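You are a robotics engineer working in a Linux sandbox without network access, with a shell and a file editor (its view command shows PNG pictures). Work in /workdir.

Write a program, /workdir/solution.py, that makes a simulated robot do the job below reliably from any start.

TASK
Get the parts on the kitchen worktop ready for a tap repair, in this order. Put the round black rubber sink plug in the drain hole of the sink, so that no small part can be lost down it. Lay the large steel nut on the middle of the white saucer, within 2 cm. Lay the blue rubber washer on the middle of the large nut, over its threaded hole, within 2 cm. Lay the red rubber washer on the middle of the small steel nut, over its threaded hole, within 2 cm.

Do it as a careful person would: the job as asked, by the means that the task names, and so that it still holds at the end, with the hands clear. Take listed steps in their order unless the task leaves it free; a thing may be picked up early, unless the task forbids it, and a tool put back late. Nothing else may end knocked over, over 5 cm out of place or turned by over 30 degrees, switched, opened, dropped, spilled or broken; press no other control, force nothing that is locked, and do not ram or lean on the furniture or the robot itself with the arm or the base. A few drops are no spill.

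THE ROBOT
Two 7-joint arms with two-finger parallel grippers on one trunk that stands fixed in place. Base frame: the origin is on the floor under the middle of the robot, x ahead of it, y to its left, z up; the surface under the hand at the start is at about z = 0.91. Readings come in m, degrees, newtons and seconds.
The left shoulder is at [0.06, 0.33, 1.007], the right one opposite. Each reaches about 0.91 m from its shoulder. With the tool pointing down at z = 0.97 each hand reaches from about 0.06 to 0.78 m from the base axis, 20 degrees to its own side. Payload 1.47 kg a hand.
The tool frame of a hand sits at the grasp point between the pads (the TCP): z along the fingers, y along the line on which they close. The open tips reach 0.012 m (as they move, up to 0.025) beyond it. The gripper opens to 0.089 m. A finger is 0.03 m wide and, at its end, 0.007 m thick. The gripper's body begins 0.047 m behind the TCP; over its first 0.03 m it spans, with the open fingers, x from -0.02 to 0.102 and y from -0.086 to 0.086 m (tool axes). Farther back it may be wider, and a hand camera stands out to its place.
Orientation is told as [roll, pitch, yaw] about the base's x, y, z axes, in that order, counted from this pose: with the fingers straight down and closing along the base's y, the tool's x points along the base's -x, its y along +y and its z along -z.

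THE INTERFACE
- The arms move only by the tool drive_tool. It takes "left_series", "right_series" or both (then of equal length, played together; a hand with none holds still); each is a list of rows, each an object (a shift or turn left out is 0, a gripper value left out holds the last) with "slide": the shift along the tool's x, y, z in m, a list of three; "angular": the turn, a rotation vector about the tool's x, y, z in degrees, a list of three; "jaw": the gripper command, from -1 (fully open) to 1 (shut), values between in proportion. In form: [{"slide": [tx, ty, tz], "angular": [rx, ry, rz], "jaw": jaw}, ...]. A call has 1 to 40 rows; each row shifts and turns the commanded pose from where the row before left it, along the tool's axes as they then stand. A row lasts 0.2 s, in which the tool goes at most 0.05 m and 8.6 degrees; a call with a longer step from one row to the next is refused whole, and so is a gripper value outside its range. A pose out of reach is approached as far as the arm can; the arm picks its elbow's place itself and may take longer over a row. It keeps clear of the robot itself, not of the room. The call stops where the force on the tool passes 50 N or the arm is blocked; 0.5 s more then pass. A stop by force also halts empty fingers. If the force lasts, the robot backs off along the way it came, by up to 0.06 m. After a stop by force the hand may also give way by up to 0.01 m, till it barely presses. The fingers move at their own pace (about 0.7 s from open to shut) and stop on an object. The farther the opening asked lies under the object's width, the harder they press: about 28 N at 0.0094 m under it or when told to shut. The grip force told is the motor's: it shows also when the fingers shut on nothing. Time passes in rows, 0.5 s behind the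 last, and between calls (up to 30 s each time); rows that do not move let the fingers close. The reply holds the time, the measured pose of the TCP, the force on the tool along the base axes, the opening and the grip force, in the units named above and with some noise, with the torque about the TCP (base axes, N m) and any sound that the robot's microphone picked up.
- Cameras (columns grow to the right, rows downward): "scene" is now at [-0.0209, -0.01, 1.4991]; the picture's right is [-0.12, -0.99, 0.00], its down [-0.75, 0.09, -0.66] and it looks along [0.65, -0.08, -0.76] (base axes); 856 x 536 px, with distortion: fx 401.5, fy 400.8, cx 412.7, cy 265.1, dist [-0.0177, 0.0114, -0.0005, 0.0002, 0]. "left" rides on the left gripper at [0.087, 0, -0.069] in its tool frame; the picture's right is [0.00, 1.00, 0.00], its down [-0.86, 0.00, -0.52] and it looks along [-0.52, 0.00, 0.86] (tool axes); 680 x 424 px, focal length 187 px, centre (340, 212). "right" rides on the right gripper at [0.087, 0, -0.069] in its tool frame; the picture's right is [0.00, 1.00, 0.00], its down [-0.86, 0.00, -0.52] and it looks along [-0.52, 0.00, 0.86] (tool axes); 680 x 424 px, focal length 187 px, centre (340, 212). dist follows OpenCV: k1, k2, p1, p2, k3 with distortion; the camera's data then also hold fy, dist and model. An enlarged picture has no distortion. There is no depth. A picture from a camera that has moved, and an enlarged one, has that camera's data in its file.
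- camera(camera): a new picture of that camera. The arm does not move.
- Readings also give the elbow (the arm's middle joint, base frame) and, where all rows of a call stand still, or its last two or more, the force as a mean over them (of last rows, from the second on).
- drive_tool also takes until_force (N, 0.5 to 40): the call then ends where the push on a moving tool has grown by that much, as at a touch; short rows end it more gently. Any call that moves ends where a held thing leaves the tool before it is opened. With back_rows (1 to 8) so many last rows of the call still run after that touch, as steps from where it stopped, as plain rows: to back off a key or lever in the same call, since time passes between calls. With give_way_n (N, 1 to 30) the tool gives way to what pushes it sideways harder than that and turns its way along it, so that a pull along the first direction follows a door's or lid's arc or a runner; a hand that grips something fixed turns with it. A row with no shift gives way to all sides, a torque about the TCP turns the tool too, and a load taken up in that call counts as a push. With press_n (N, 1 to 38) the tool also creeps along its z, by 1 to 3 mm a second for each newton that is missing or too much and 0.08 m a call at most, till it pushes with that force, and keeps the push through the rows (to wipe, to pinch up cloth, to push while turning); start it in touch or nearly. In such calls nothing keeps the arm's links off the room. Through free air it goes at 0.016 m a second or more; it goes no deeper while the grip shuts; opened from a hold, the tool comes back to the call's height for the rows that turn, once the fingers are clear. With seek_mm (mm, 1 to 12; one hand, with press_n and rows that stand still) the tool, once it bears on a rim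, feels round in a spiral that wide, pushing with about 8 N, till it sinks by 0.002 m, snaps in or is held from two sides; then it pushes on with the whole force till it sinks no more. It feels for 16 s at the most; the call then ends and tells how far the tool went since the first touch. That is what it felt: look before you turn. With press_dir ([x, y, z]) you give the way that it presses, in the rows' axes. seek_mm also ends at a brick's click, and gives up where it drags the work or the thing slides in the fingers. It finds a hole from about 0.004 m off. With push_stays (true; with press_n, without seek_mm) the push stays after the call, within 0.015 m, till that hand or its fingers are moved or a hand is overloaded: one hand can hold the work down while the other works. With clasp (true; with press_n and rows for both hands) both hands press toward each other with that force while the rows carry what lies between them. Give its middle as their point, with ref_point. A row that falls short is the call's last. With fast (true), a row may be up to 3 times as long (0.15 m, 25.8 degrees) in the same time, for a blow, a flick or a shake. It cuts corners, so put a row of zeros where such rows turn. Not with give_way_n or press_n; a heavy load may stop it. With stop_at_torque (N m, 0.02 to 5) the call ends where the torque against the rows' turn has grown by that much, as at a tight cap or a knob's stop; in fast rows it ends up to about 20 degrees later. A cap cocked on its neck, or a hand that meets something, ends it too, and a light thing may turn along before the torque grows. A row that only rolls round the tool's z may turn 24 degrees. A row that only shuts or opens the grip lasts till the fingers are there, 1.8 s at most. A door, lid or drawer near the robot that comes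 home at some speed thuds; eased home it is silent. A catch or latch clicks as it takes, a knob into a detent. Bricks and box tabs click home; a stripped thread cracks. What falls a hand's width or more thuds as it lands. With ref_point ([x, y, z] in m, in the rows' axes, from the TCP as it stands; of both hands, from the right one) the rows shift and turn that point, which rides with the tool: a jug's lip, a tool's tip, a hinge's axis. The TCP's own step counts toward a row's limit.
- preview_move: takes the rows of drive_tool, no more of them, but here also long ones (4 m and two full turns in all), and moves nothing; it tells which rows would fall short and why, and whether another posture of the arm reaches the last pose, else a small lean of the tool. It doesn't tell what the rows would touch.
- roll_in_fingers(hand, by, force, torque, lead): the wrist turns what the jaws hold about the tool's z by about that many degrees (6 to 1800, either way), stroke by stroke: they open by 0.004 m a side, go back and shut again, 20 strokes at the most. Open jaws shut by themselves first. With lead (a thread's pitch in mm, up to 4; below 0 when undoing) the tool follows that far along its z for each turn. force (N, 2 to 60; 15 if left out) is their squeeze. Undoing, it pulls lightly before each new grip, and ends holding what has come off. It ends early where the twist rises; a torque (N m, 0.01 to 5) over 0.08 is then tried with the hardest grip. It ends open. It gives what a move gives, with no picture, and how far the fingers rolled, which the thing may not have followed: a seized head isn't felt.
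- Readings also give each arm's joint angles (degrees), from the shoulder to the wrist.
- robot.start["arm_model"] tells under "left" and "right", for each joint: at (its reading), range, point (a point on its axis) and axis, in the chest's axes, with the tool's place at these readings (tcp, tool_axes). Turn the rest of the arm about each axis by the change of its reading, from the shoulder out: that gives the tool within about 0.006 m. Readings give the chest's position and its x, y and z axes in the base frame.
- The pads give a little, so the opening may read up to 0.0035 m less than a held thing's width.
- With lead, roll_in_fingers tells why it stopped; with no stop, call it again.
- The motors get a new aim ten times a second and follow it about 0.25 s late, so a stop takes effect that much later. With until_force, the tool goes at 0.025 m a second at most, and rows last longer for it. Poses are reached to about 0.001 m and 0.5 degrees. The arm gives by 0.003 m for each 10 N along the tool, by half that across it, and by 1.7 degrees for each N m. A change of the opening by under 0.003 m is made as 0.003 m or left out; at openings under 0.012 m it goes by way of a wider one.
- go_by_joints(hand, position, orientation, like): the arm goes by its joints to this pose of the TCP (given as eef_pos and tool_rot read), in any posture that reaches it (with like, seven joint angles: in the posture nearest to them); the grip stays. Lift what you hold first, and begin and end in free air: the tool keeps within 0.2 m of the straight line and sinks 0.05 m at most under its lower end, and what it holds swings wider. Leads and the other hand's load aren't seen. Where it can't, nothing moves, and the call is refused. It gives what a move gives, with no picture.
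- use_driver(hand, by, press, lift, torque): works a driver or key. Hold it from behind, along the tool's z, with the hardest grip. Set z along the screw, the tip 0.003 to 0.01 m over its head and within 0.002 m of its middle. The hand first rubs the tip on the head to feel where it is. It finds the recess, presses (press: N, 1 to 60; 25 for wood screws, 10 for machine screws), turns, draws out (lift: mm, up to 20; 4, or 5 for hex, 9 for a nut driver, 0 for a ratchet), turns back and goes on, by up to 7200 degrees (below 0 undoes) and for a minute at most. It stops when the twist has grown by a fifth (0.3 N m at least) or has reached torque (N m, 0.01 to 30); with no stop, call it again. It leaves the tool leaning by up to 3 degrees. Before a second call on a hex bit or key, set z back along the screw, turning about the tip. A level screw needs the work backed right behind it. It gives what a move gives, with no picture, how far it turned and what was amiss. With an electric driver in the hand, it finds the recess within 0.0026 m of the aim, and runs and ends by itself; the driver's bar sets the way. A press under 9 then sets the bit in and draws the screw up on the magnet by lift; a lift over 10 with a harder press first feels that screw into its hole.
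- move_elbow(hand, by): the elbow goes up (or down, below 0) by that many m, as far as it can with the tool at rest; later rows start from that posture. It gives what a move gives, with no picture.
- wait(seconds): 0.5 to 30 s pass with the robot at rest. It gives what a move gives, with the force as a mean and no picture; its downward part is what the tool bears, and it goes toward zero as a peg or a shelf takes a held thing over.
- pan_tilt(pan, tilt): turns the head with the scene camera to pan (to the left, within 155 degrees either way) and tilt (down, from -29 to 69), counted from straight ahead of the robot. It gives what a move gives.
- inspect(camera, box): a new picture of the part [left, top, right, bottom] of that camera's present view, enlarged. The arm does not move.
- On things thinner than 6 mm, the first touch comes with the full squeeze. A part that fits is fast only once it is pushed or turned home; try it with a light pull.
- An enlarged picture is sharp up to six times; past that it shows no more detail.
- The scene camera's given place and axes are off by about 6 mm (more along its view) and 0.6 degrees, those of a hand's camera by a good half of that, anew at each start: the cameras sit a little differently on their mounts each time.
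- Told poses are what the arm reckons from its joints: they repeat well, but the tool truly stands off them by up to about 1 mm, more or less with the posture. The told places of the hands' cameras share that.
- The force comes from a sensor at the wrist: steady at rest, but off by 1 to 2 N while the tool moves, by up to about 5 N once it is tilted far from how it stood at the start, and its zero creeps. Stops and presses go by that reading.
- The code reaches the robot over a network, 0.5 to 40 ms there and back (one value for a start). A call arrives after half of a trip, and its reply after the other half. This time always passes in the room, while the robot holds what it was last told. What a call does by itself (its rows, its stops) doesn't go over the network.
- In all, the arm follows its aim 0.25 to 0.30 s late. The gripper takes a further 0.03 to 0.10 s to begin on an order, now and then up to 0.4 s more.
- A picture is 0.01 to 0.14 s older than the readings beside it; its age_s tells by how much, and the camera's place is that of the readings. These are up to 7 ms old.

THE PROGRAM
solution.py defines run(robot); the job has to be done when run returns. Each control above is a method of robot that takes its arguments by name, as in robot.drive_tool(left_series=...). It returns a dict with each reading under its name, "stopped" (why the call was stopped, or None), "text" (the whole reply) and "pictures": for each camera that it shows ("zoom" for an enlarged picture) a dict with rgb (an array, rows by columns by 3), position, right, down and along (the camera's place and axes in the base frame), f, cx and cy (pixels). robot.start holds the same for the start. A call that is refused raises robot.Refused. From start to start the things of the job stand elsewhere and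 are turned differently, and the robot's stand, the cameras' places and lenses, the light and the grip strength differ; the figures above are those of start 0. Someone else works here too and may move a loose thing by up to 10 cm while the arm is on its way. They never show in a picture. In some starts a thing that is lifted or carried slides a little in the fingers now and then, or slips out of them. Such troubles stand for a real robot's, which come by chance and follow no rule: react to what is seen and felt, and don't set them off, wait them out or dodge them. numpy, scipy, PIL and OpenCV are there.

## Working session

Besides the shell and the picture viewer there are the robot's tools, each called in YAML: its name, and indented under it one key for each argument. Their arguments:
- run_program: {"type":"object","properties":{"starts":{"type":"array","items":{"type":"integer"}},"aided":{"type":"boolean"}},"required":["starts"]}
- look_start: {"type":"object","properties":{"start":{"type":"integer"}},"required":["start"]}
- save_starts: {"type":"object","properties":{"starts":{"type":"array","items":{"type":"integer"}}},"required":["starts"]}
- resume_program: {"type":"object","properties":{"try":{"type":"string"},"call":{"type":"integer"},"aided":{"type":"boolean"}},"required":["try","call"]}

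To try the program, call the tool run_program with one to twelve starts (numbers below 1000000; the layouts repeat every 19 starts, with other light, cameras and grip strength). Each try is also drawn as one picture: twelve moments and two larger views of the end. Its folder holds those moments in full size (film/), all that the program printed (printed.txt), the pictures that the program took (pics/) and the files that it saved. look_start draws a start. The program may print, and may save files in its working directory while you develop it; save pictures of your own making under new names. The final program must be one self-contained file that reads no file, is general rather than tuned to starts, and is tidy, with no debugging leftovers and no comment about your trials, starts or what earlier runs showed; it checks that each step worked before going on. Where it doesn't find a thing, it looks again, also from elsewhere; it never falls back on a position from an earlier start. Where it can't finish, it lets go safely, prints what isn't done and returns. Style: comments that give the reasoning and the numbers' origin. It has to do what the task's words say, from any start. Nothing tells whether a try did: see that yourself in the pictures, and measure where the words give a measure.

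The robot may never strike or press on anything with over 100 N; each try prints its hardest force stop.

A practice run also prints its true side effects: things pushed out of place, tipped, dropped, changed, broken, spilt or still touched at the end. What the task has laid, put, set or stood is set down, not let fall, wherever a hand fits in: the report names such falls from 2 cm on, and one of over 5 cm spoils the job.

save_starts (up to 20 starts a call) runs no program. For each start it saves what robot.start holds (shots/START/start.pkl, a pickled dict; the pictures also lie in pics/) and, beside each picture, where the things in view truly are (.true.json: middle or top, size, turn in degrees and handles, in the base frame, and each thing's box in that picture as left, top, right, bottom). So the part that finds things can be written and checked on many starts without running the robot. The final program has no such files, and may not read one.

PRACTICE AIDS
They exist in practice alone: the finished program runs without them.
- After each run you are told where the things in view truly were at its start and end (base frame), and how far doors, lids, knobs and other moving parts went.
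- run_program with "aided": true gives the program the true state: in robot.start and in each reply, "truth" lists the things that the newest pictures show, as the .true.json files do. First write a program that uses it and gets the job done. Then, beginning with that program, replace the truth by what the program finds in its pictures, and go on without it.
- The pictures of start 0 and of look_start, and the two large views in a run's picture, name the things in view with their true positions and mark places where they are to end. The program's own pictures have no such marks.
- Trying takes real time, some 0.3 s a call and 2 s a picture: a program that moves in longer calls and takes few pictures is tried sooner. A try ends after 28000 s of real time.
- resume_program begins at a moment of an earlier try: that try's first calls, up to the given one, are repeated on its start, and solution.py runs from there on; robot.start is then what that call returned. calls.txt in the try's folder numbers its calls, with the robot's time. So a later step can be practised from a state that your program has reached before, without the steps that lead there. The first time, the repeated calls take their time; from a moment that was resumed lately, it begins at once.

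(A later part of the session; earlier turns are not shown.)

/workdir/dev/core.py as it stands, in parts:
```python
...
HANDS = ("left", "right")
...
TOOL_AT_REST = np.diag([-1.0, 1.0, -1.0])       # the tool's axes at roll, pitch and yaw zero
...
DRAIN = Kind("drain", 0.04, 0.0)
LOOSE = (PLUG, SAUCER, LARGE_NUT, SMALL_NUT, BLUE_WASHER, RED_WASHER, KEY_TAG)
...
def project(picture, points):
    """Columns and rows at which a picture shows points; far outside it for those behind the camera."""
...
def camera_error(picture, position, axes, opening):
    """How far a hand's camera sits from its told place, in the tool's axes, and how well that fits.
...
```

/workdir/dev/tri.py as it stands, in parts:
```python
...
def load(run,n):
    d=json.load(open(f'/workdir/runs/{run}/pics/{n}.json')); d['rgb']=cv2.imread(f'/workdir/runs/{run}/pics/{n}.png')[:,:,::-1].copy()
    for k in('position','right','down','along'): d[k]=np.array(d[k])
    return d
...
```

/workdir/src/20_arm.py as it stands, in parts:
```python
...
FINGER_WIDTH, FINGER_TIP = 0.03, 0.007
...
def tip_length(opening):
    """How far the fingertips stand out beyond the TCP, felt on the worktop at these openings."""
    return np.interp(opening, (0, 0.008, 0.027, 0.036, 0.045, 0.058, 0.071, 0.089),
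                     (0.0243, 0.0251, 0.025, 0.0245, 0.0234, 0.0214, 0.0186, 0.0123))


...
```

```bash
cd /workdir && for f in dev/aid.py dev/log.py dev/verb.py dev/build.py dev/mock.py dev/stress.py dev/calls.py dev/ortho.py dev/tri.py dev/tile.py; do echo "#### $f"; cat $f; done; ls runs; ls runs/014_start196 runs/014_start196/pics
```

```text
#### dev/aid.py
_NAMES={'sink plug':'sink plug','large nut':'m sixteen nut','small nut':'m ten nut','blue washer':'trap washer','red washer':'hose washer','saucer':'saucer','key tag':'key tag','drain':'sink outlet'}
_ORIGIN=[]
def spot(picture, kind, around, reach):
    QUERIES.append((picture['call'], kind.name, np.array(around), reach, np.array(picture['position'])))
    t = picture['truth'].get(_NAMES[kind.name])
    if kind is DRAIN: return Sighting(np.array([*_ORIGIN[0], around[2]]))
    if t is None: return None
    p = np.array(t['centre'])
    if np.abs(p - around)[:2].max() > reach or abs(p[2] - kind.height / 2 - around[2]) > 0.02: return None
    return Sighting(np.array([p[0], p[1], around[2]]), t['yaw'] * DEG)
def spot_sink(*a): return _ORIGIN[0], 3
def _locate(self):
    _ORIGIN.append(np.array(self.robot.T['sink outlet']['top'][:2])); return _ORIGIN[0]
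Job.locate_sink = _locate
#### dev/log.py
import pickle as _pickle, time as _time
class _Logged:
    def __init__(s, robot):
        s._r = robot; s.start = robot.start; s.Refused = robot.Refused; s.log = []; s.T = {}; s.note('start', {}, robot.start)
    def note(s, name, args, reply):
        for t in reply.get('truth') or []: s.T[t['name']] = t
        for p in (reply.get('pictures') or {}).values():
            p['truth'] = {t['name']: t for t in reply.get('truth') or []}; p['call'] = len(s.log)
        s.log.append((name, args, {k: ({c: {a: b for a, b in p.items() if a != 'rgb'} for c, p in v.items()} if k == 'pictures' and v else v) for k, v in reply.items()}))
    def __getattr__(s, name):
        def call(**args):
            reply = getattr(s._r, name)(**args); s.note(name, args, reply); return reply
        return call
_run = run
QUERIES = []
def run(robot):
    r = _Logged(robot); t = _time.time()
    try: _run(r)
    finally:
        _pickle.dump({'log': r.log, 'queries': QUERIES}, open('log.pkl', 'wb')); print('cpu', round(_time.process_time()), 'wall', round(_time.time() - t))
#### dev/verb.py
_travel = Hand.travel
def _tr(self, options, merits):
    i = _travel(self, options, merits); o = options[i][0]
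    print('  #%d' % len(self.robot.log), self.name[0], (o[:3] - self.kitchen.origin).round(3), np.degrees(o[3:]).round(), 'm %.3f' % merits[i], file=open('verb.txt', 'a'))
    return i
Hand.travel = _tr
#### dev/build.py
import glob,sys
src=''.join(open(f).read() for f in sorted(glob.glob('/workdir/src/*.py')))
open('/workdir/dev/core.py','w').write(src)
if len(sys.argv)>1:
    for h in sys.argv[1:]:
        if h!='final': src+='\n\n'+open(f'/workdir/dev/{h}.py').read()
    open('/workdir/solution.py','w').write(src.rstrip('\n')+'\n')
#### dev/mock.py
"kinematic stand-in for the robot, with truth perception"
import sys,time; sys.path.insert(0,'/workdir/dev')
import core, ortho
from core import *
NAMES={'sink plug':'sink plug','large nut':'m sixteen nut','small nut':'m ten nut','blue washer':'trap washer','red washer':'hose washer','saucer':'saucer','key tag':'key tag'}
class Mock:
    class Refused(Exception): pass
    def __init__(s,i,move=None):
        s.start=ortho.start(i); T=ortho.truth(i); s.o=np.array(T['sink outlet']['top'])
        if len([n for n in NAMES.values() if n in T])<7:
            import json,glob
            T={**json.load(open('/workdir/dev/extra.json')).get(str(i),{}),**T}
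        s.K=Kitchen(s.o[:2]); s.things={}
        for k in LOOSE:
            t=T.get(NAMES[k.name])
            if t is None: print('no truth',k.name); continue
            p=np.array(t['centre']); p[2]=s.K.surface(p); s.things[k]=Sighting(p,t['yaw']*DEG)
        s.things[DRAIN]=Sighting(s.o)
        s.st={k:v for k,v in s.start.items() if k!='pictures'}; s.arm={h:Arm(s.start['arm_model'][h],np.array(s.start['chest position']),sd) for h,sd in(('left',1),('right',-1))}
        s.hold=None; s.calls=0; s.pics=0; s.t=0; s.minroom=1; s.trace=[]
    def axes(s,h): return Rotation.from_euler('xyz',s.st[h+'_tool_rot'],degrees=True).as_matrix()@TOOL_AT_REST
    def drive_tool(s,until_force=None,**k):
        (key,rows),=k.items(); h=key[:-7]; s.calls+=1; assert len(rows)<=40
        p=np.array(s.st[h+'_eef_pos'],float);R=s.axes(h);q=np.radians(s.st[h+'_joint angles']);A=s.arm[h];stop=None;w=s.st[h+'_width']
        for r in rows:
            if 'jaw' in r:
                w=(1-r['jaw'])/2*0.089
                if s.hold and s.hold[0]==h and w>s.hold[1].grasp.width: s.hold=None
                for kd,t in s.things.items():
                    d=(t.foot-p)@R
                    if kd.grasp and np.linalg.norm(d-[0,0,0.025])<0.03 and w<kd.grasp.width and not s.hold and abs(d[1])<0.012 and not any(np.linalg.norm(u.foot-t.foot-kd.seat*UP)<0.004 for kk,u in s.things.items() if kk is not kd and kd.seat):
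                        w=kd.grasp.width;d=(t.foot+.75*kd.height*UP-p)@R-.75*kd.height*upright(np.arctan2(R[2,0],-R[2,2]));s.hold=(h,kd,d)
                continue
            sl=np.array(r['slide']);an=np.array(r['angular']);assert np.linalg.norm(sl)<=0.05 and np.linalg.norm(an)<=8.6
            s.t+=max(0.2,np.linalg.norm(sl)/0.025 if until_force else 0)
            p=p+R@sl;R=R@Rotation.from_rotvec(an,degrees=True).as_matrix()
            if until_force in (TOUCH,PLUG_PUSH):
                if s.hold and s.hold[0]==h:
                    f=p+R@s.hold[2];z=s.K.surface(f)
                    for kd,t in s.things.items():
                        if kd is not s.hold[1] and kd.seat and np.linalg.norm(t.foot[:2]-f[:2])<kd.radius: z=max(z,t.foot[2]+kd.seat)
                else:
                    f=p+R[:,2]*tip_length(w)-(abs(R[2,0])*0.015+abs(R[2,1])*(w/2+.007))*UP;z=s.K.surface(f)
                    if np.linalg.norm(s.things[PLUG].foot[:2]-f[:2])<0.025: z+=0.007
                if f[2]<z: p[2]+=z-f[2];stop='touch'
            x,y,z=R.T;pose=np.array([*p,np.arctan2(y[0],-y[1]),np.arctan2(x[2],-z[2]),-np.arcsin(y[2])])
            qq,m=A.follow(q,np.array([[pose,pose]]));q=qq[0,-1]
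            c,rad,parts=A.balls(q[None],finger_balls(w));dd=(s.K.from_fixtures(c)-rad)[0];d=dd.min()
            if d<s.minroom and s.calls>6: s.minroom=d;s.where=(s.calls,h,int(parts[dd.argmin()]),(c[0,dd.argmin()]-s.K.origin).round(3))
            s.trace.append((h,q,w))
            assert m[0,-1]<0.005,m
            if s.hold and s.hold[0]==h: s.things[s.hold[1]].foot=p+R@s.hold[2]
            if stop: break
        s.t+=0.5
        s.st.update({h+'_eef_pos':p.tolist(),h+'_tool_rot':Rotation.from_matrix(R@TOOL_AT_REST).as_euler('xyz',degrees=True).tolist(),h+'_joint angles':np.degrees(q).tolist(),h+'_width':w,'stopped':stop})
        return dict(s.st)
    def move_elbow(s,hand,by):
        A=s.arm[hand];q=np.radians(s.st[hand+'_joint angles']);R=s.axes(hand);x,y,z=R.T;pose=np.array([*s.st[hand+'_eef_pos'],np.arctan2(y[0],-y[1]),np.arctan2(x[2],-z[2]),-np.arcsin(y[2])])
        for _ in range(30):
            qs=A.follow(q+np.random.default_rng(_).normal(0,0.05,(12,7)),np.tile(pose,(12,2,1)))[0][:,-1];qs=np.vstack([q,qs])
            e=A.frames(qs)[0][:,3,2]-0.002*np.abs(qs-q).sum(1);q=qs[e.argmax()]
        s.st[hand+'_joint angles']=np.degrees(q).tolist();s.st['stopped']=None;return dict(s.st)
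    def pan_tilt(s,**k): return {}
    def pic(s,c):
        s.pics+=1;p=dict(s.start['pictures'][c]);p['mock']=s
        if c!='scene': p['position']=np.array(s.st[c+'_eef_pos'])+s.axes(c)@CAMERA_IN_TOOL;p['along']=s.axes(c)@[-.52,0,.86]
        return p
    def camera(s,camera): return {'pictures':{camera:s.pic(camera)}}
    def inspect(s,camera,box): return {'pictures':{'zoom':s.pic(camera)}}
def spot(pic,kind,around,reach):
    m=pic['mock'];t=m.things.get(kind)
    if t is None or np.abs(t.foot-around)[:2].max()>reach or abs(t.foot[2]-around[2])>0.03 or not m.K.in_sight(np.array(pic['position'])[None],t.foot+0.005*UP)[0]: return None
    return Sighting(np.array([*t.foot[:2],around[2]]),t.turn)
core.spot=spot
core.camera_error=lambda *a:(np.zeros(3),1)
core.spot_sink=lambda p,*a:(p[0]['mock'].o[:2],3)
core.Job.locate_sink=lambda self:self.robot.o[:2]
_tr=Hand.travel
def travel(self,options,merits):
    t=time.time();i=_tr(self,options,merits);o=options[i]
    if VERB: print('   ',self.name,(o[0,:3]-self.kitchen.origin).round(3),np.degrees(o[0,3:]).round(),'merit',np.max(merits).round(4),'n',np.isfinite(merits).sum(),'q',np.degrees(self.joints).round(),f'{time.time()-t:.1f}s')
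    return i
Hand.travel=travel
VERB=True
if __name__=='__main__':
    VERB='v' in sys.argv
    for i in [int(a) for a in sys.argv[1:] if a!='v']:
        m=Mock(i);t=time.time();print('== start',i,'plug',(m.things[PLUG].foot-m.o).round(3))
        try: run(m)
        except Setback as e: print('ABORT',e)
        print('   calls',m.calls,'pics',m.pics,'robot t',round(m.t),'cpu',round(time.time()-t),'min room',round(m.minroom,4),m.where)
#### dev/stress.py
import sys; sys.path.insert(0,'/workdir/dev')
import mock; from mock import *
import io,contextlib,traceback
mock.VERB="v" in sys.argv
for seed in range(int(sys.argv[1]),int(sys.argv[2])):
    rng=np.random.default_rng(seed); i=seed%19; m=Mock(i); mv=''
    if seed>=19:
      for _ in range(100):
        k=PLUG if "p" in sys.argv else LOOSE[rng.integers(6)]; a=rng.uniform(0,6.28); p=m.things[k].foot+rng.uniform(.04,.1)*np.array([np.cos(a),np.sin(a),0]); l=p-m.K.origin
        if m.K.from_fixtures((p+.01*UP)[None])[0]>k.radius+.01 and inset(l,BASIN)<-k.radius and l[0]>FRONT_EDGE+k.radius and all(np.linalg.norm(t.foot-p)>kk.radius+k.radius+.02 for kk,t in m.things.items() if kk is not k): break
      p[2]=m.K.surface(p); m.things[k].foot=p; mv=f'{k.name} {l[:2].round(3)}'
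    t=time.time(); out=io.StringIO()
    with contextlib.redirect_stdout(out):
        try: run(m)
        except Exception as e: print('ABORT',repr(e),traceback.format_exc()[-300:] if not isinstance(e,Setback) else '')
    if mock.VERB: print(out.getvalue())
    msg=[l for l in out.getvalue().split('\n') if l and 'its middle' not in l]
    print(seed,i,mv,'t',round(m.t),'pics',m.pics,'cpu',round(time.time()-t),'room %.3f'%m.minroom,sorted(set(msg))[:9],len(msg) or '',flush=True)
#### dev/calls.py
import pickle,sys,glob,numpy as np
np.set_printoptions(suppress=True,linewidth=200)
d=glob.glob(f'/workdir/runs/{sys.argv[1]}*')[0]
L=pickle.load(open(d+'/log.pkl','rb'))['log']
a,b=(int(sys.argv[2]),int(sys.argv[3])) if len(sys.argv)>2 else (0,len(L))
for i,(n,ar,r) in list(enumerate(L))[a:b+1]:
    h='left' if 'left_series' in ar or ar.get('hand')=='left' else 'right'
    T=[(t['centre'],t['tilt']) for t in r.get('truth') or [] if len(sys.argv)>4 and sys.argv[4] in t['name'] and 'tilt' in t]
    if n in('drive_tool','move_elbow'):
        rows=ar.get(h+'_series',[])
        print(i,'%.0f'%r['t'],h[0],len(rows),('jaw' if rows and 'jaw' in rows[0] else ar.get('until_force','')),np.round(r[h+'_eef_pos'],4),np.round(r[h+'_tool_rot']),*(['q',np.round(r[h+'_joint angles']).astype(int)] if len(sys.argv)<5 else []),'w',r[h+'_width'],'G',r[h+'_grip_force'],'F',np.round(r[h+'_force'],1),(r['stopped'] or '').split(':')[-1][:45].split(';')[0],*T)
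    else: print(i,n,ar.get('camera',''),*T)
#### dev/ortho.py
import pickle,json,numpy as np,cv2
def project(pic,P):
    d=np.asarray(P,float)-np.array(pic['position']); z=d@np.array(pic['along'])
    x=d@np.array(pic['right'])/z; y=d@np.array(pic['down'])/z
    if 'dist' in pic:
        k1,k2,p1,p2,k3=pic['dist']; r=x*x+y*y; g=1+k1*r+k2*r*r+k3*r**3
        x,y=x*g+2*p1*x*y+p2*(r+2*x*x), y*g+p1*(r+2*y*y)+2*p2*x*y
    u=pic['cx']+pic['f']*x; v=pic['cy']+pic.get('fy',pic['f'])*y
    return np.where(z>0,u,-1e4),np.where(z>0,v,-1e4)
def ray(pic,u,v):
    K=np.array([[pic['f'],0,pic['cx']],[0,pic.get('fy',pic['f']),pic['cy']],[0,0,1]])
    x,y=cv2.undistortPoints(np.array([[[u,v]]],float),K,np.array(pic.get('dist',[0,0,0,0,0]),float))[0,0]
    d=x*np.array(pic['right'])+y*np.array(pic['down'])+np.array(pic['along']); return np.array(pic['position']),d/np.linalg.norm(d)
def truth(i):
    T={}
    for c in ['scene','left','right']:
        for t in json.load(open(f'/workdir/shots/{i}/pics/000_{c}.true.json'))['things']: T[t['name']]=t
    return T
def start(i): return pickle.load(open(f'/workdir/shots/{i}/start.pkl','rb'))
if __name__=='__main__':
    acc=[]
    X,Y=np.meshgrid(np.arange(0.4,-0.4,-0.001),np.arange(0.4,-1.45,-0.001),indexing='ij')
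    for i in range(19):
        o=truth(i)['sink outlet']['top']; pic=start(i)['pictures']['scene']
        u,v=project(pic,np.dstack([X+o[0],Y+o[1],0*X+0.912]))
        im=cv2.remap(pic['rgb'],u.astype('f4'),v.astype('f4'),cv2.INTER_LINEAR).astype('f4')
        im[(u<0)|(u>855)|(v<0)|(v>535)]=np.nan
        acc.append(im)
    m=np.nan_to_num(np.nanmedian(acc,0)); m=(255*(m/255)**0.6).astype('u1')[:,:,::-1].copy()
    for x in np.arange(-0.3,0.4,0.1):
        r=int(round((0.4-x)*1000)); cv2.line(m,(0,r),(1850,r),(0,255,255),1); cv2.putText(m,f'{x:.1f}',(0,r),0,0.5,(0,255,255))
    for y in np.arange(-1.4,0.4,0.1):
        c=int(round((0.4-y)*1000)); cv2.line(m,(c,0),(c,800),(0,255,255),1); cv2.putText(m,f'{y:.1f}',(c,12),0,0.5,(0,255,255))
    cv2.imwrite('dev/t.png',m)
#### dev/tri.py
import sys; sys.path.insert(0,'/workdir/dev')
from ortho import *
def load(run,n):
    d=json.load(open(f'/workdir/runs/{run}/pics/{n}.json')); d['rgb']=cv2.imread(f'/workdir/runs/{run}/pics/{n}.png')[:,:,::-1].copy()
    for k in('position','right','down','along'): d[k]=np.array(d[k])
    return d
def tri(obs):
    A=np.zeros((3,3));b=np.zeros(3);rs=[ray(*o) for o in obs]
    for p,d in rs: M=np.eye(3)-np.outer(d,d);A+=M;b+=M@p
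    X=np.linalg.solve(A,b);return X,[round(float(np.linalg.norm(np.cross(X-p,d))),4) for p,d in rs]
if __name__=='__main__':
    r='003_start4';k=680/640;o=np.array([0.525,0.645,0])
    def T(name,*obs):
        X,e=tri([(load(r,n),u*k,v*k) for n,u,v in obs]);print(name,(X-o).round(3),e)
    T('spout tip',('017_left',107,311),('014_left',116,184),('032_left',410,57))
    T('spout root',('017_left',308,236),('014_left',308,156),('011_left',308,84))
    T('lever tip',('017_left',326,306),('011_left',328,47),('039_right',122,39),('005_left',522,235))
    T('socket tl',('014_left',356,31),('017_left',369,72),('020_left',452,75))
    T('socket br',('014_left',394,85),('017_left',408,122),('020_left',476,127),('039_right',466,77))
    T('cord bulge',('014_left',372,118),('017_left',381,165),('039_right',380,110),('011_left',390,55))
    T('tap foot',('014_left',322,197),('011_left',322,160),('026_left',264,128),('039_right',270,147))
    T('plug',('014_left',352,168),('011_left',361,129),('026_left',339,124),('039_right',326,158),('017_left',354,209))
    # wall cupboard corner on the left wall
    p=load('002_start0','007_scene');s=856/600
    for nm,(u,v) in {'cab corner':(1019-600,539-375),'cab b':(599,583-375),'splash front top':(890-600,539-375),'rail':(788-600,528-375)}.items():
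        a,d=ray(p,u*s,v*s);print(nm,[( (a+d*(y+0.295-a[1])/d[1])-[0.525,0.295,0]).round(3) for y in(0.29,0.305)],d[2]/d[0])
    p=load('002_start0','005_scene')
    for nm,(u,v) in {'cab bottom':(295,582-375),'handle bottom':(265,580-375),'handle2':(328,579-375),'handle top':(262,465-375)}.items():
        a,d=ray(p,u*s,v*s);print(nm,[( (a+d*(x+0.525-a[0])/d[0])-[0.525,0.295,0]).round(3) for x in(-0.06,-0.03,0,0.03)])
#### dev/tile.py
import sys,cv2,numpy as np
out=sys.argv[1]; cols=int(sys.argv[2]); w=int(sys.argv[3]); ims=[]
for f in sys.argv[4:]:
    im=cv2.imread(f); h=int(w*0.625); im=cv2.resize(im,(w,h),interpolation=cv2.INTER_AREA)
    cv2.putText(im,'/'.join(f.split('/')[-3::2])[:-4],(4,14),0,0.45,(0,255,255),1); ims.append(im)
while len(ims)%cols: ims.append(np.zeros_like(ims[0]))
cv2.imwrite(out,np.vstack([np.hstack(ims[i:i+cols]) for i in range(0,len(ims),cols)]))
002_start0
003_start4
004_start4
005_start14
006_start14
007_start6
008_start14
009_start14
010_start5
011_start18
012_start18
013_start18
014_start190
014_start191
014_start192
014_start193
014_start194
014_start195
014_start196
014_start197
014_start198
014_start199
runs/014_start196:
calls.txt
film
film.png
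log.pkl
pics
printed.txt
solution.py
verb.txt

runs/014_start196/pics:
000_left.json
000_left.png
000_right.json
000_right.png
000_scene.json
000_scene.png
014_zoom.json
014_zoom.png
015_zoom.json
015_zoom.png
020_zoom.json
020_zoom.png
022_zoom.json
022_zoom.png
034_zoom.json
034_zoom.png
035_zoom.json
035_zoom.png
042_zoom.json
042_zoom.png
046_zoom.json
046_zoom.png
048_zoom.json
048_zoom.png
055_zoom.json
055_zoom.png
058_zoom.json
058_zoom.png
065_zoom.json
065_zoom.png
067_zoom.json
067_zoom.png
074_zoom.json
074_zoom.png
077_zoom.json
077_zoom.png
084_zoom.json
084_zoom.png
086_zoom.json
086_zoom.png
```

```bash
cd /workdir && cat shots/0/pics/*scene*.true.json | head -c 3500; ls shots/0 shots/0/pics
```

```text
{"time_s": 0.0, "things": [{"name": "sink plug", "centre": [0.564, -0.01, 0.925], "size": [0.054, 0.054, 0.026], "yaw": -97.0, "tilt": 0, "foot_top_z": [0.912, 0.938], "box": [369, 229, 394, 249]}, {"name": "sink outlet", "top": [0.525, 0.295, 0.767], "size": [0.024, 0.024], "yaw": -90.0}, {"name": "m sixteen nut", "centre": [0.287, -0.306, 0.916], "size": [0.029, 0.025, 0.013], "yaw": -129.0, "tilt": 0, "foot_top_z": [0.91, 0.923], "box": [560, 331, 581, 349]}, {"name": "saucer", "centre": [0.538, -0.404, 0.919], "size": [0.12, 0.12, 0.018], "yaw": -86.0, "tilt": 0, "foot_top_z": [0.91, 0.928], "box": [541, 209, 601, 248]}, {"name": "trap washer", "centre": [0.287, -0.482, 0.911], "size": [0.036, 0.034, 0.003], "yaw": -51.0, "tilt": 0, "foot_top_z": [0.91, 0.913], "box": [657, 320, 681, 339]}, {"name": "hose washer", "centre": [0.396, -0.56, 0.911], "size": [0.024, 0.023, 0.003], "yaw": -19.0, "tilt": 0, "foot_top_z": [0.91, 0.913], "box": [669, 271, 683, 282]}, {"name": "m ten nut", "centre": [0.335, -0.345, 0.914], "size": [0.018, 0.016, 0.008], "yaw":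 -28.0, "tilt": 0, "foot_top_z": [0.91, 0.918], "box": [575, 309, 588, 320]}, {"name": "key tag", "centre": [0.32, -0.536, 0.911], "size": [0.032, 0.032, 0.003], "yaw": 0.0, "tilt": 0, "foot_top_z": [0.91, 0.913], "box": [678, 303, 697, 318]}, {"name": "sponge", "centre": [0.582, 0.55, 0.926], "corners": [[0.656, 0.579, 0.927], [0.508, 0.579, 0.925], [0.508, 0.521, 0.927], [0.656, 0.521, 0.927]], "top_z": 0.942, "box": [61, 225, 129, 293]}, {"name": "dishwasher start key", "centre": [0.248, -0.365, 0.815], "handles": [[0.245, -0.365, 0.815]], "moves": "slides", "axis": [1.0, 0.0, 0.0], "now": -0.0, "shut_open": [0.0, 0.003], "box": [588, 381, 600, 387]}, {"name": "tea towel", "centre": [0.021, 0.565, 1.019], "corners": [[-0.007, 0.596, 1.1], [-0.036, 0.522, 0.903], [0.046, 0.483, 1.228], [0.1, 0.563, 0.67]], "top_z": 1.408, "own_corners": [[0.029, 0.598, 0.643], [0.017, 0.54, 0.647], [-0.019, 0.55, 1.242], [0.023, 0.599, 1.228]], "lies_open": 0.04}, {"name": "bottle cap", "centre": [0.715, 0.55, 1.165], "size": [0.028, 0.028, 0.016], "yaw": -48.0, "tilt": 0, "foot_top_z": [1.157, 1.173], "box": [30, 100, 56, 117]}, {"name": "washing-up liquid bottle", "centre": [0.715, 0.55, 1.04], "size": [0.072, 0.061, 0.26], "yaw": -48.0, "tilt": 0, "foot_top_z": [0.91, 1.17], "box": [39, 111, 141, 226]}]}shots/0:
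pics
start.pkl

shots/0/pics:
000_left.json
000_left.png
000_left.true.json
000_right.json
000_right.png
000_right.true.json
000_scene.json
000_scene.png
000_scene.true.json
```

```bash
cd /workdir && python3 dev/tile.py dev/t.png 4 480 runs/014_start197/pics/*zoom.png && python3 - <<'E'
import pickle,numpy as np
L=pickle.load(open('runs/014_start197/log.pkl','rb'))
print(len(L['queries']))
for q in L['queries'][:30]: print(q[0],q[1],q[2].round(3),q[3],q[4].round(3))
E
```

```text
125
11 sink plug [ 0.655 -0.035  0.912] 0.2 [0.557 0.035 1.128]
16 sink plug [ 0.73  -0.151  0.912] 0.03 [ 0.734 -0.124  1.072]
16 saucer [ 0.73  -0.151  0.912] 0.06 [ 0.734 -0.124  1.072]
16 large nut [ 0.73  -0.151  0.912] 0.06 [ 0.734 -0.124  1.072]
16 small nut [ 0.73  -0.151  0.912] 0.06 [ 0.734 -0.124  1.072]
16 blue washer [ 0.73  -0.151  0.912] 0.06 [ 0.734 -0.124  1.072]
16 red washer [ 0.73  -0.151  0.912] 0.06 [ 0.734 -0.124  1.072]
16 key tag [ 0.73  -0.151  0.912] 0.06 [ 0.734 -0.124  1.072]
18 sink plug [ 0.73  -0.151  0.912] 0.03 [ 0.733 -0.124  1.072]
18 saucer [ 0.73  -0.151  0.912] 0.06 [ 0.733 -0.124  1.072]
18 large nut [ 0.73  -0.151  0.912] 0.06 [ 0.733 -0.124  1.072]
18 small nut [ 0.73  -0.151  0.912] 0.06 [ 0.733 -0.124  1.072]
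18 blue washer [ 0.73  -0.151  0.912] 0.06 [ 0.733 -0.124  1.072]
18 red washer [ 0.73  -0.151  0.912] 0.06 [ 0.733 -0.124  1.072]
18 key tag [ 0.73  -0.151  0.912] 0.06 [ 0.733 -0.124  1.072]
27 drain [0.575 0.295 0.767] 0.03 [0.577 0.302 0.928]
27 saucer [0.575 0.295 0.767] 0.06 [0.577 0.302 0.928]
27 large nut [0.575 0.295 0.767] 0.06 [0.577 0.302 0.928]
27 small nut [0.575 0.295 0.767] 0.06 [0.577 0.302 0.928]
27 blue washer [0.575 0.295 0.767] 0.06 [0.577 0.302 0.928]
27 red washer [0.575 0.295 0.767] 0.06 [0.577 0.302 0.928]
27 key tag [0.575 0.295 0.767] 0.06 [0.577 0.302 0.928]
28 drain [0.575 0.295 0.767] 0.03 [0.577 0.302 0.928]
28 saucer [0.575 0.295 0.767] 0.06 [0.577 0.302 0.928]
28 large nut [0.575 0.295 0.767] 0.06 [0.577 0.302 0.928]
28 small nut [0.575 0.295 0.767] 0.06 [0.577 0.302 0.928]
28 blue washer [0.575 0.295 0.767] 0.06 [0.577 0.302 0.928]
28 red washer [0.575 0.295 0.767] 0.06 [0.577 0.302 0.928]
28 key tag [0.575 0.295 0.767] 0.06 [0.577 0.302 0.928]
28 sink plug [0.547 0.27  0.805] 0.015 [0.577 0.302 0.928]
```

View /workdir/dev/t.png

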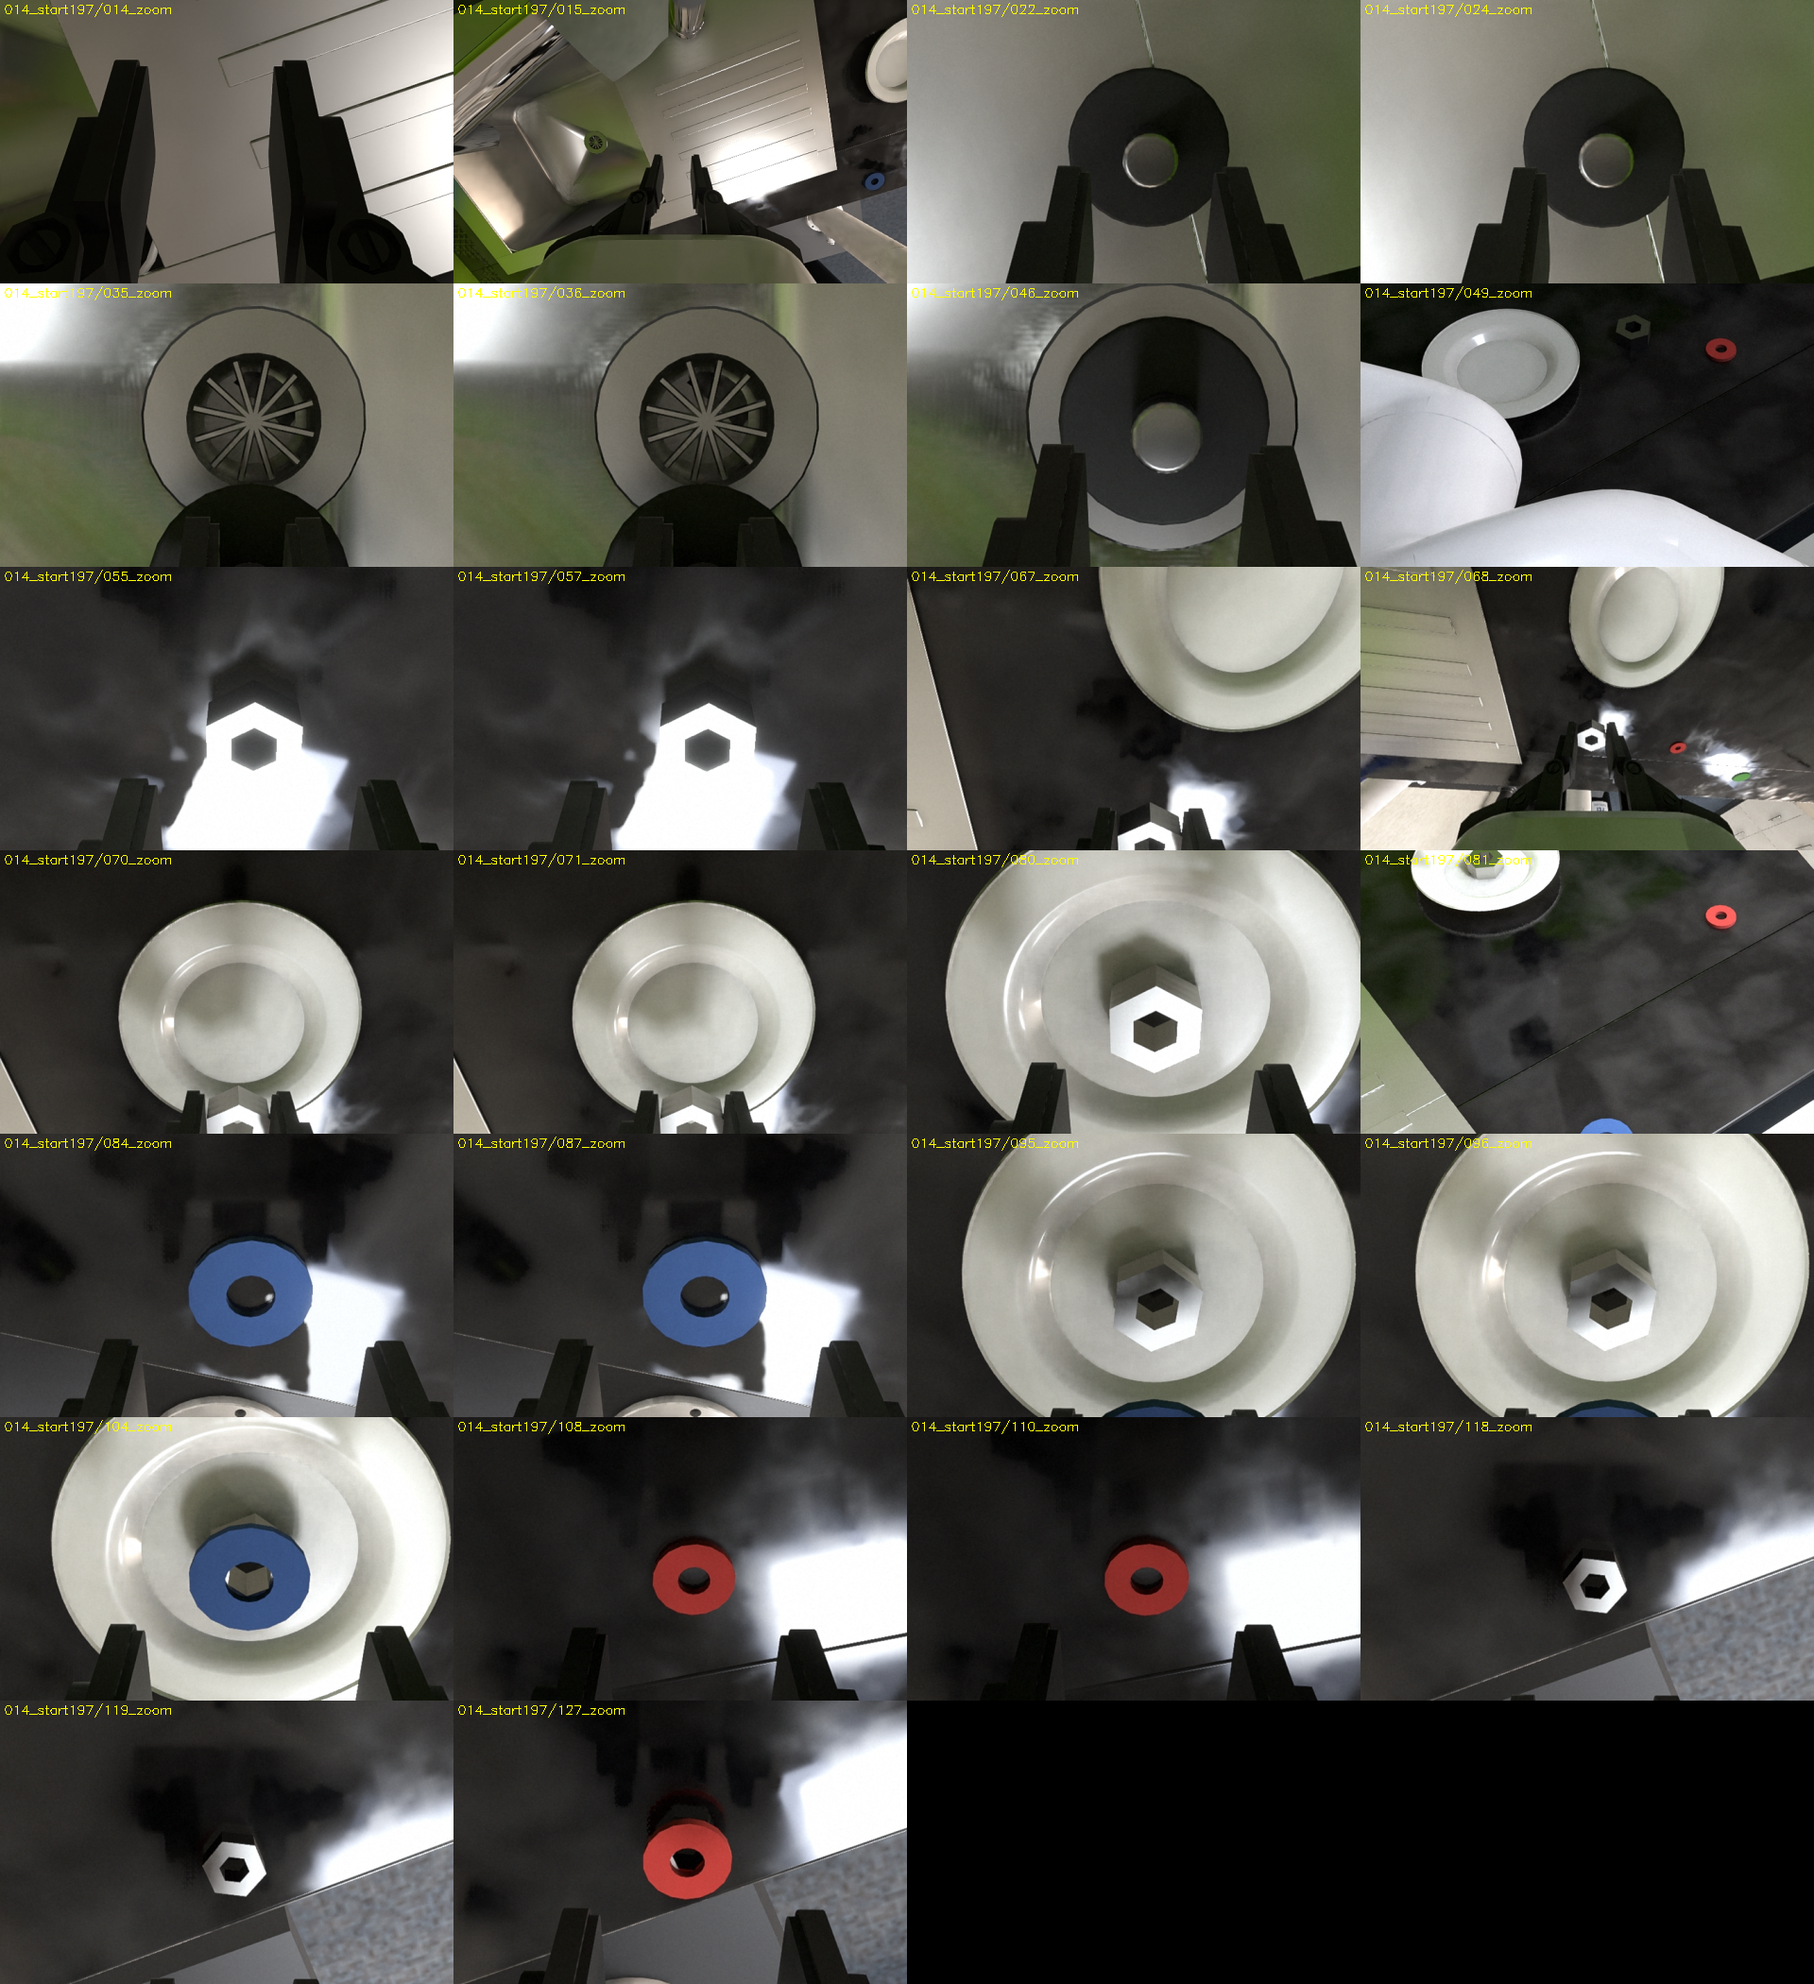

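```bash
cd /workdir
cat > dev/data.py <<'E'
import sys,glob,pickle,json,os; sys.path.insert(0,'/workdir/dev')
import numpy as np,cv2,core
from core import *
np.set_printoptions(suppress=True,linewidth=200,precision=4)
NAMES={'sink plug':'sink plug','large nut':'m sixteen nut','small nut':'m ten nut','blue washer':'trap washer','red washer':'hose washer','saucer':'saucer','key tag':'key tag','drain':'sink outlet'}
KINDS={k.name:k for k in (*LOOSE,DRAIN)}
def pictures(pattern):
    for d in sorted(glob.glob(f'/workdir/runs/{pattern}*')):
        if not os.path.exists(d+'/log.pkl'): continue
        L=pickle.load(open(d+'/log.pkl','rb')); files=[f for f in sorted(glob.glob(d+'/pics/*.png')) if '/000_' not in f]
        st={};T={};n=0;asked={'left':.089,'right':.089}
        for i,(name,args,r) in enumerate(L['log']):
            st.update(r)
            for h in HANDS:
                for row in args.get(h+'_series',[]):
                    if 'jaw' in row: asked[h]=(1-row['jaw'])/2*.089
            for t in r.get('truth') or []: T[t['name']]=t
            if i==0: continue
            for c,p in (r.get('pictures') or {}).items():
                p=dict(p); f=files[n]; n+=1
                p['rgb']=cv2.imread(f)[:,:,::-1].copy(); p['file']=f; p['id']=d.split('/')[-1][:3]+d.split('start')[-1].rjust(4,'_')+'/'+f.split('/')[-1][:3]; p['run']=d
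                p['cam']=cam=args.get('camera','scene'); p['T']=dict(T); p['queries']=[q for q in L['queries'] if q[0]==i]
                for k in('position','right','down','along'): p[k]=np.array(p[k],float)
                if cam in HANDS:
                    p['tcp']=np.array(st[cam+'_eef_pos']); p['axes']=Rotation.from_euler('xyz',st[cam+'_tool_rot'],degrees=True).as_matrix()@TOOL_AT_REST; p['w']=st[cam+'_width']; p['holding']=p['w']>asked[cam]+.0015
                yield p
def foot(p,kind,T='truth'):
    t=p[T].get(NAMES[kind.name])
    if t is None: return None
    if kind is DRAIN: return np.array(t['top'])
    return np.array([*t['centre'][:2],t['foot_top_z'][0]])
E
python3 - <<'E'
import sys; sys.path.insert(0,'dev')
from data import *
P=list(pictures('014'))+list(pictures('012'))
print(len(P))
import collections
res=collections.defaultdict(list)
for p in P:
    if p['cam']!='scene' and p['f']>400 and not p['holding']:
        e,f=camera_error(p,p['tcp'],p['axes'],p['w'])
        res[p['id'][:7],p['cam']].append((p['id'][-3:],(e*1000).round(1),round(f,2),p['w']))
for k,v in res.items():
    print(k); print('   ',' | '.join(f'{a} {e[0]} {e[1]} {e[2]} {f:.2f}' for a,e,f,w in v))
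E
```

```text
335
('014_190', 'left')
    014 2.9 1.6 2.7 0.40 | 017 -0.9 2.5 7.0 0.39 | 020 1.9 2.8 3.2 0.39 | 042 2.3 2.8 1.7 0.30
('014_190', 'right')
    052 -4.8 0.9 9.9 0.39 | 054 -4.9 0.9 9.8 0.42 | 073 5.1 -2.8 -2.8 0.35 | 077 -4.5 0.5 9.2 0.42 | 079 -3.0 1.2 7.4 0.32 | 097 -3.5 1.6 7.0 0.40 | 104 -5.0 1.0 10.1 0.36 | 106 1.6 -1.4 1.9 0.33 | 116 -5.2 0.8 10.1 0.36 | 119 -4.2 1.4 8.4 0.30 | 121 -2.5 -0.5 6.7 0.26 | 131 1.6 3.5 1.2 0.27 | 133 -3.8 1.4 8.0 0.30 | 150 5.3 -3.0 -3.2 0.34
('014_191', 'left')
    014 -1.0 0.7 8.5 0.47 | 020 -0.6 -0.9 7.4 0.28 | 022 -0.7 0.3 7.7 0.30 | 044 -0.9 0.7 7.7 0.36
('014_191', 'right')
    054 -6.0 -2.8 6.9 0.42 | 056 4.0 -7.7 -6.1 0.33 | 075 -5.7 -3.0 6.9 0.42 | 079 -6.2 -2.9 6.7 0.44 | 081 -6.0 -3.0 6.7 0.43 | 099 -5.8 -3.3 6.5 0.45 | 126 4.2 -7.7 -7.2 0.34 | 128 4.2 -7.7 -7.2 0.34 | 147 0.7 -0.7 -2.3 0.31
('014_192', 'left')
    014 0.5 0.0 5.1 0.54 | 020 -3.0 1.7 8.1 0.38 | 022 -2.8 0.4 7.9 0.40 | 044 9.8 -3.7 -7.0 0.33
('014_192', 'right')
    056 1.8 2.3 -0.6 0.41 | 059 1.8 2.1 -0.6 0.45 | 078 -6.7 -0.9 10.2 0.38 | 081 -6.4 -1.6 9.4 0.35 | 083 -6.1 -3.0 8.7 0.35 | 101 1.4 2.1 0.0 0.31 | 105 2.8 2.1 -1.4 0.32 | 107 -6.5 -1.2 10.0 0.38 | 124 -5.0 -3.1 7.3 0.33
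('014_193', 'left')
    016 -2.9 2.2 6.4 0.50 | 019 -6.0 2.1 9.0 0.38 | 021 -6.2 2.1 9.2 0.41 | 043 -2.8 1.4 6.3 0.38
('014_193', 'right')
    053 6.3 -2.1 -7.0 0.33 | 055 6.3 -2.1 -7.2 0.33 | 074 -2.4 1.2 4.3 0.35 | 078 -3.8 1.9 5.9 0.41 | 080 -1.9 2.1 4.0 0.38 | 098 -1.9 2.5 4.0 0.38 | 105 6.8 -2.1 -5.2 0.38 | 107 7.0 -2.1 -4.9 0.40 | 125 4.4 5.6 -3.7 0.29
('014_194', 'left')
    014 -0.6 1.2 0.1 0.53 | 020 -4.4 2.1 6.3 0.38 | 022 -5.5 2.6 7.4 0.30 | 044 -4.2 2.3 5.6 0.37 | 052 -4.8 0.9 2.9 0.41 | 054 5.8 -2.8 -10.0 0.36 | 073 -4.9 0.7 4.4 0.40 | 077 -3.4 1.1 2.5 0.42 | 079 5.8 -2.8 -9.3 0.34 | 091 5.6 -2.8 -9.1 0.35 | 093 5.6 -2.8 -9.1 0.35 | 110 5.1 4.9 -9.3 0.28 | 114 3.0 3.5 -6.7 0.33 | 116 3.0 -1.4 -6.5 0.37 | 133 -3.5 1.4 1.6 0.35
('014_195', 'left')
    014 -3.1 0.0 2.4 0.49 | 020 -5.1 -0.7 4.9 0.41 | 022 -3.3 0.0 2.6 0.35 | 045 -2.8 -2.1 2.6 0.35
('014_195', 'right')
    054 -3.8 -2.4 10.8 0.38 | 057 -2.5 -2.1 9.0 0.31 | 076 -1.6 -1.9 8.1 0.35 | 080 -3.2 -2.6 10.2 0.40 | 082 6.1 -7.0 -1.4 0.35 | 100 -1.4 -1.9 7.5 0.39 | 107 4.1 -6.0 2.2 0.33 | 109 -2.1 -2.1 8.9 0.35 | 127 -3.8 -2.3 10.8 0.44
('014_196', 'left')
    014 -6.0 1.4 4.8 0.49 | 020 -10.6 10.4 -9.8 0.16 | 022 -10.6 9.1 -6.7 0.14 | 046 -3.1 0.0 -10.4 0.13 | 048 0.2 6.6 -8.8 0.15 | 055 0.4 -5.4 -8.3 0.11 | 058 2.0 -4.8 -10.6 0.13 | 065 -2.0 -5.3 -3.4 0.11 | 067 2.0 -4.5 -8.5 0.13 | 074 -5.4 9.2 2.6 0.09 | 077 -10.4 2.9 10.6 0.09 | 084 -0.1 10.6 -5.0 0.15 | 086 -2.1 -7.2 -2.1 0.13
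('014_197', 'left')
    014 0.3 3.7 0.4 0.55
('014_197', 'right')
    022 -7.0 -3.5 9.6 0.42 | 024 -6.8 -3.5 9.2 0.40 | 046 -4.2 -3.5 5.4 0.31 | 055 0.7 -7.0 -0.9 0.36 | 057 0.7 -7.0 -1.4 0.34 | 080 -6.2 -4.0 7.8 0.42 | 084 3.3 -8.4 -4.7 0.33 | 087 -5.7 -3.9 6.9 0.39 | 104 -4.2 -4.9 4.7 0.35 | 108 -6.5 -4.2 7.4 0.29 | 110 -5.8 -4.2 7.2 0.35 | 127 -6.5 -4.2 8.1 0.37
('014_198', 'left')
    014 0.7 0.0 4.7 0.48 | 020 -1.4 -1.4 6.8 0.39 | 022 0.5 -2.1 4.2 0.38 | 044 -1.0 -0.7 7.3 0.42
('014_198', 'right')
    054 -0.7 1.4 7.2 0.42 | 056 -0.5 1.4 6.8 0.43 | 075 -0.9 1.2 7.0 0.45 | 079 0.2 0.7 5.9 0.43 | 081 1.2 0.7 4.4 0.35 | 099 -0.5 1.4 6.3 0.43 | 126 -0.8 0.6 6.6 0.28 | 128 -1.5 0.9 7.3 0.31 | 139 -1.2 0.7 7.5 0.32 | 141 -2.4 1.2 8.5 0.27 | 158 0.0 0.7 5.6 0.36
('014_199', 'left')
    014 0.2 -1.4 -2.3 0.55 | 020 -3.8 -1.4 2.4 0.42 | 024 -3.8 -1.4 2.7 0.44 | 026 -4.2 -1.4 2.8 0.44 | 048 -2.8 -0.7 0.9 0.41
('014_199', 'right')
    059 -2.0 0.3 6.7 0.32 | 061 9.3 4.2 -7.2 0.31 | 081 -1.2 0.5 6.1 0.45 | 084 1.0 0.2 2.5 0.29 | 086 -2.0 0.4 6.0 0.26 | 104 0.7 0.0 3.5 0.37 | 127 0.8 -0.5 3.6 0.29 | 129 -4.2 1.4 9.8 0.26 | 146 -2.1 0.0 6.8 0.40
('012__18', 'left')
    014 0.9 -2.1 -1.8 0.54 | 022 -6.5 -1.4 7.9 0.27 | 024 5.5 -0.2 -8.1 0.30 | 045 -5.9 -0.9 6.6 0.33 | 047 -1.8 -2.4 1.3 0.41 | 070 -2.9 -2.2 3.1 0.36 | 077 -4.0 -2.2 4.0 0.27 | 079 -2.9 -1.9 2.7 0.34 | 098 -0.9 -1.4 0.9 0.38 | 101 -2.1 -2.8 2.1 0.37 | 103 -2.1 -2.8 1.9 0.41 | 113 -2.0 -2.4 2.2 0.33 | 116 -1.8 -2.8 1.8 0.40 | 134 -2.0 -2.4 1.5 0.42 | 141 -3.1 -3.0 3.1 0.38 | 143 -2.8 -2.8 3.0 0.39 | 153 -3.2 -3.3 3.4 0.42 | 156 4.9 -6.3 -7.0 0.33 | 158 -2.9 -3.1 3.1 0.38 | 176 -3.4 -2.5 3.9 0.37
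```

```bash
cd /workdir && cat > dev/x.py <<'E'
import sys; sys.path.insert(0,'dev')
from data import *
P={p['id']:p for p in pictures('014_start19[79]')}
ims=[]
for k in ('014_197/014','014_199/014','014_197/080','014_199/104'):
    p=P[k]; e,f=camera_error(p,p['tcp'],p['axes'],p['w']); print(k,e,f,p['w'],p['f'])
    im=cv2.resize((255*(p['rgb']/255)**0.45).astype('u1')[:,:,::-1],None,fx=1.4,fy=1.4)
    half, tip, inner = FINGER_WIDTH / 2, tip_length(p['w']), p['w'] / 2
    outer = inner + 0.0058
    outline = np.array([(half, outer, tip - 0.016), (half, outer, tip), (half, inner, tip),(-half, inner, tip), (-half, inner, tip - 0.036)])
    for s in(1,-1):
        u,v=project(p,p['tcp']+(outline*(1,s,1)-e)@p['axes'].T)
        for a,b in zip(u,v): cv2.circle(im,(int(a*1.4),int(b*1.4)),3,(0,0,255),1)
    ims.append(im)
cv2.imwrite('dev/t.png',np.vstack([np.hstack(ims[:2]),np.hstack(ims[2:])]))
E
python3 dev/x.py
```

```text
014_197/014 [0.0003 0.0037 0.0004] 0.5540042448292765 0.0275 808.4
014_199/014 [ 0.0002 -0.0014 -0.0023] 0.5499447459618858 0.0275 990.2
014_197/080 [-0.0062 -0.004   0.0078] 0.4248569645921396 0.0403 799.1
014_199/104 [0.0007 0.     0.0035] 0.3740294213417741 0.0481 825.0
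```

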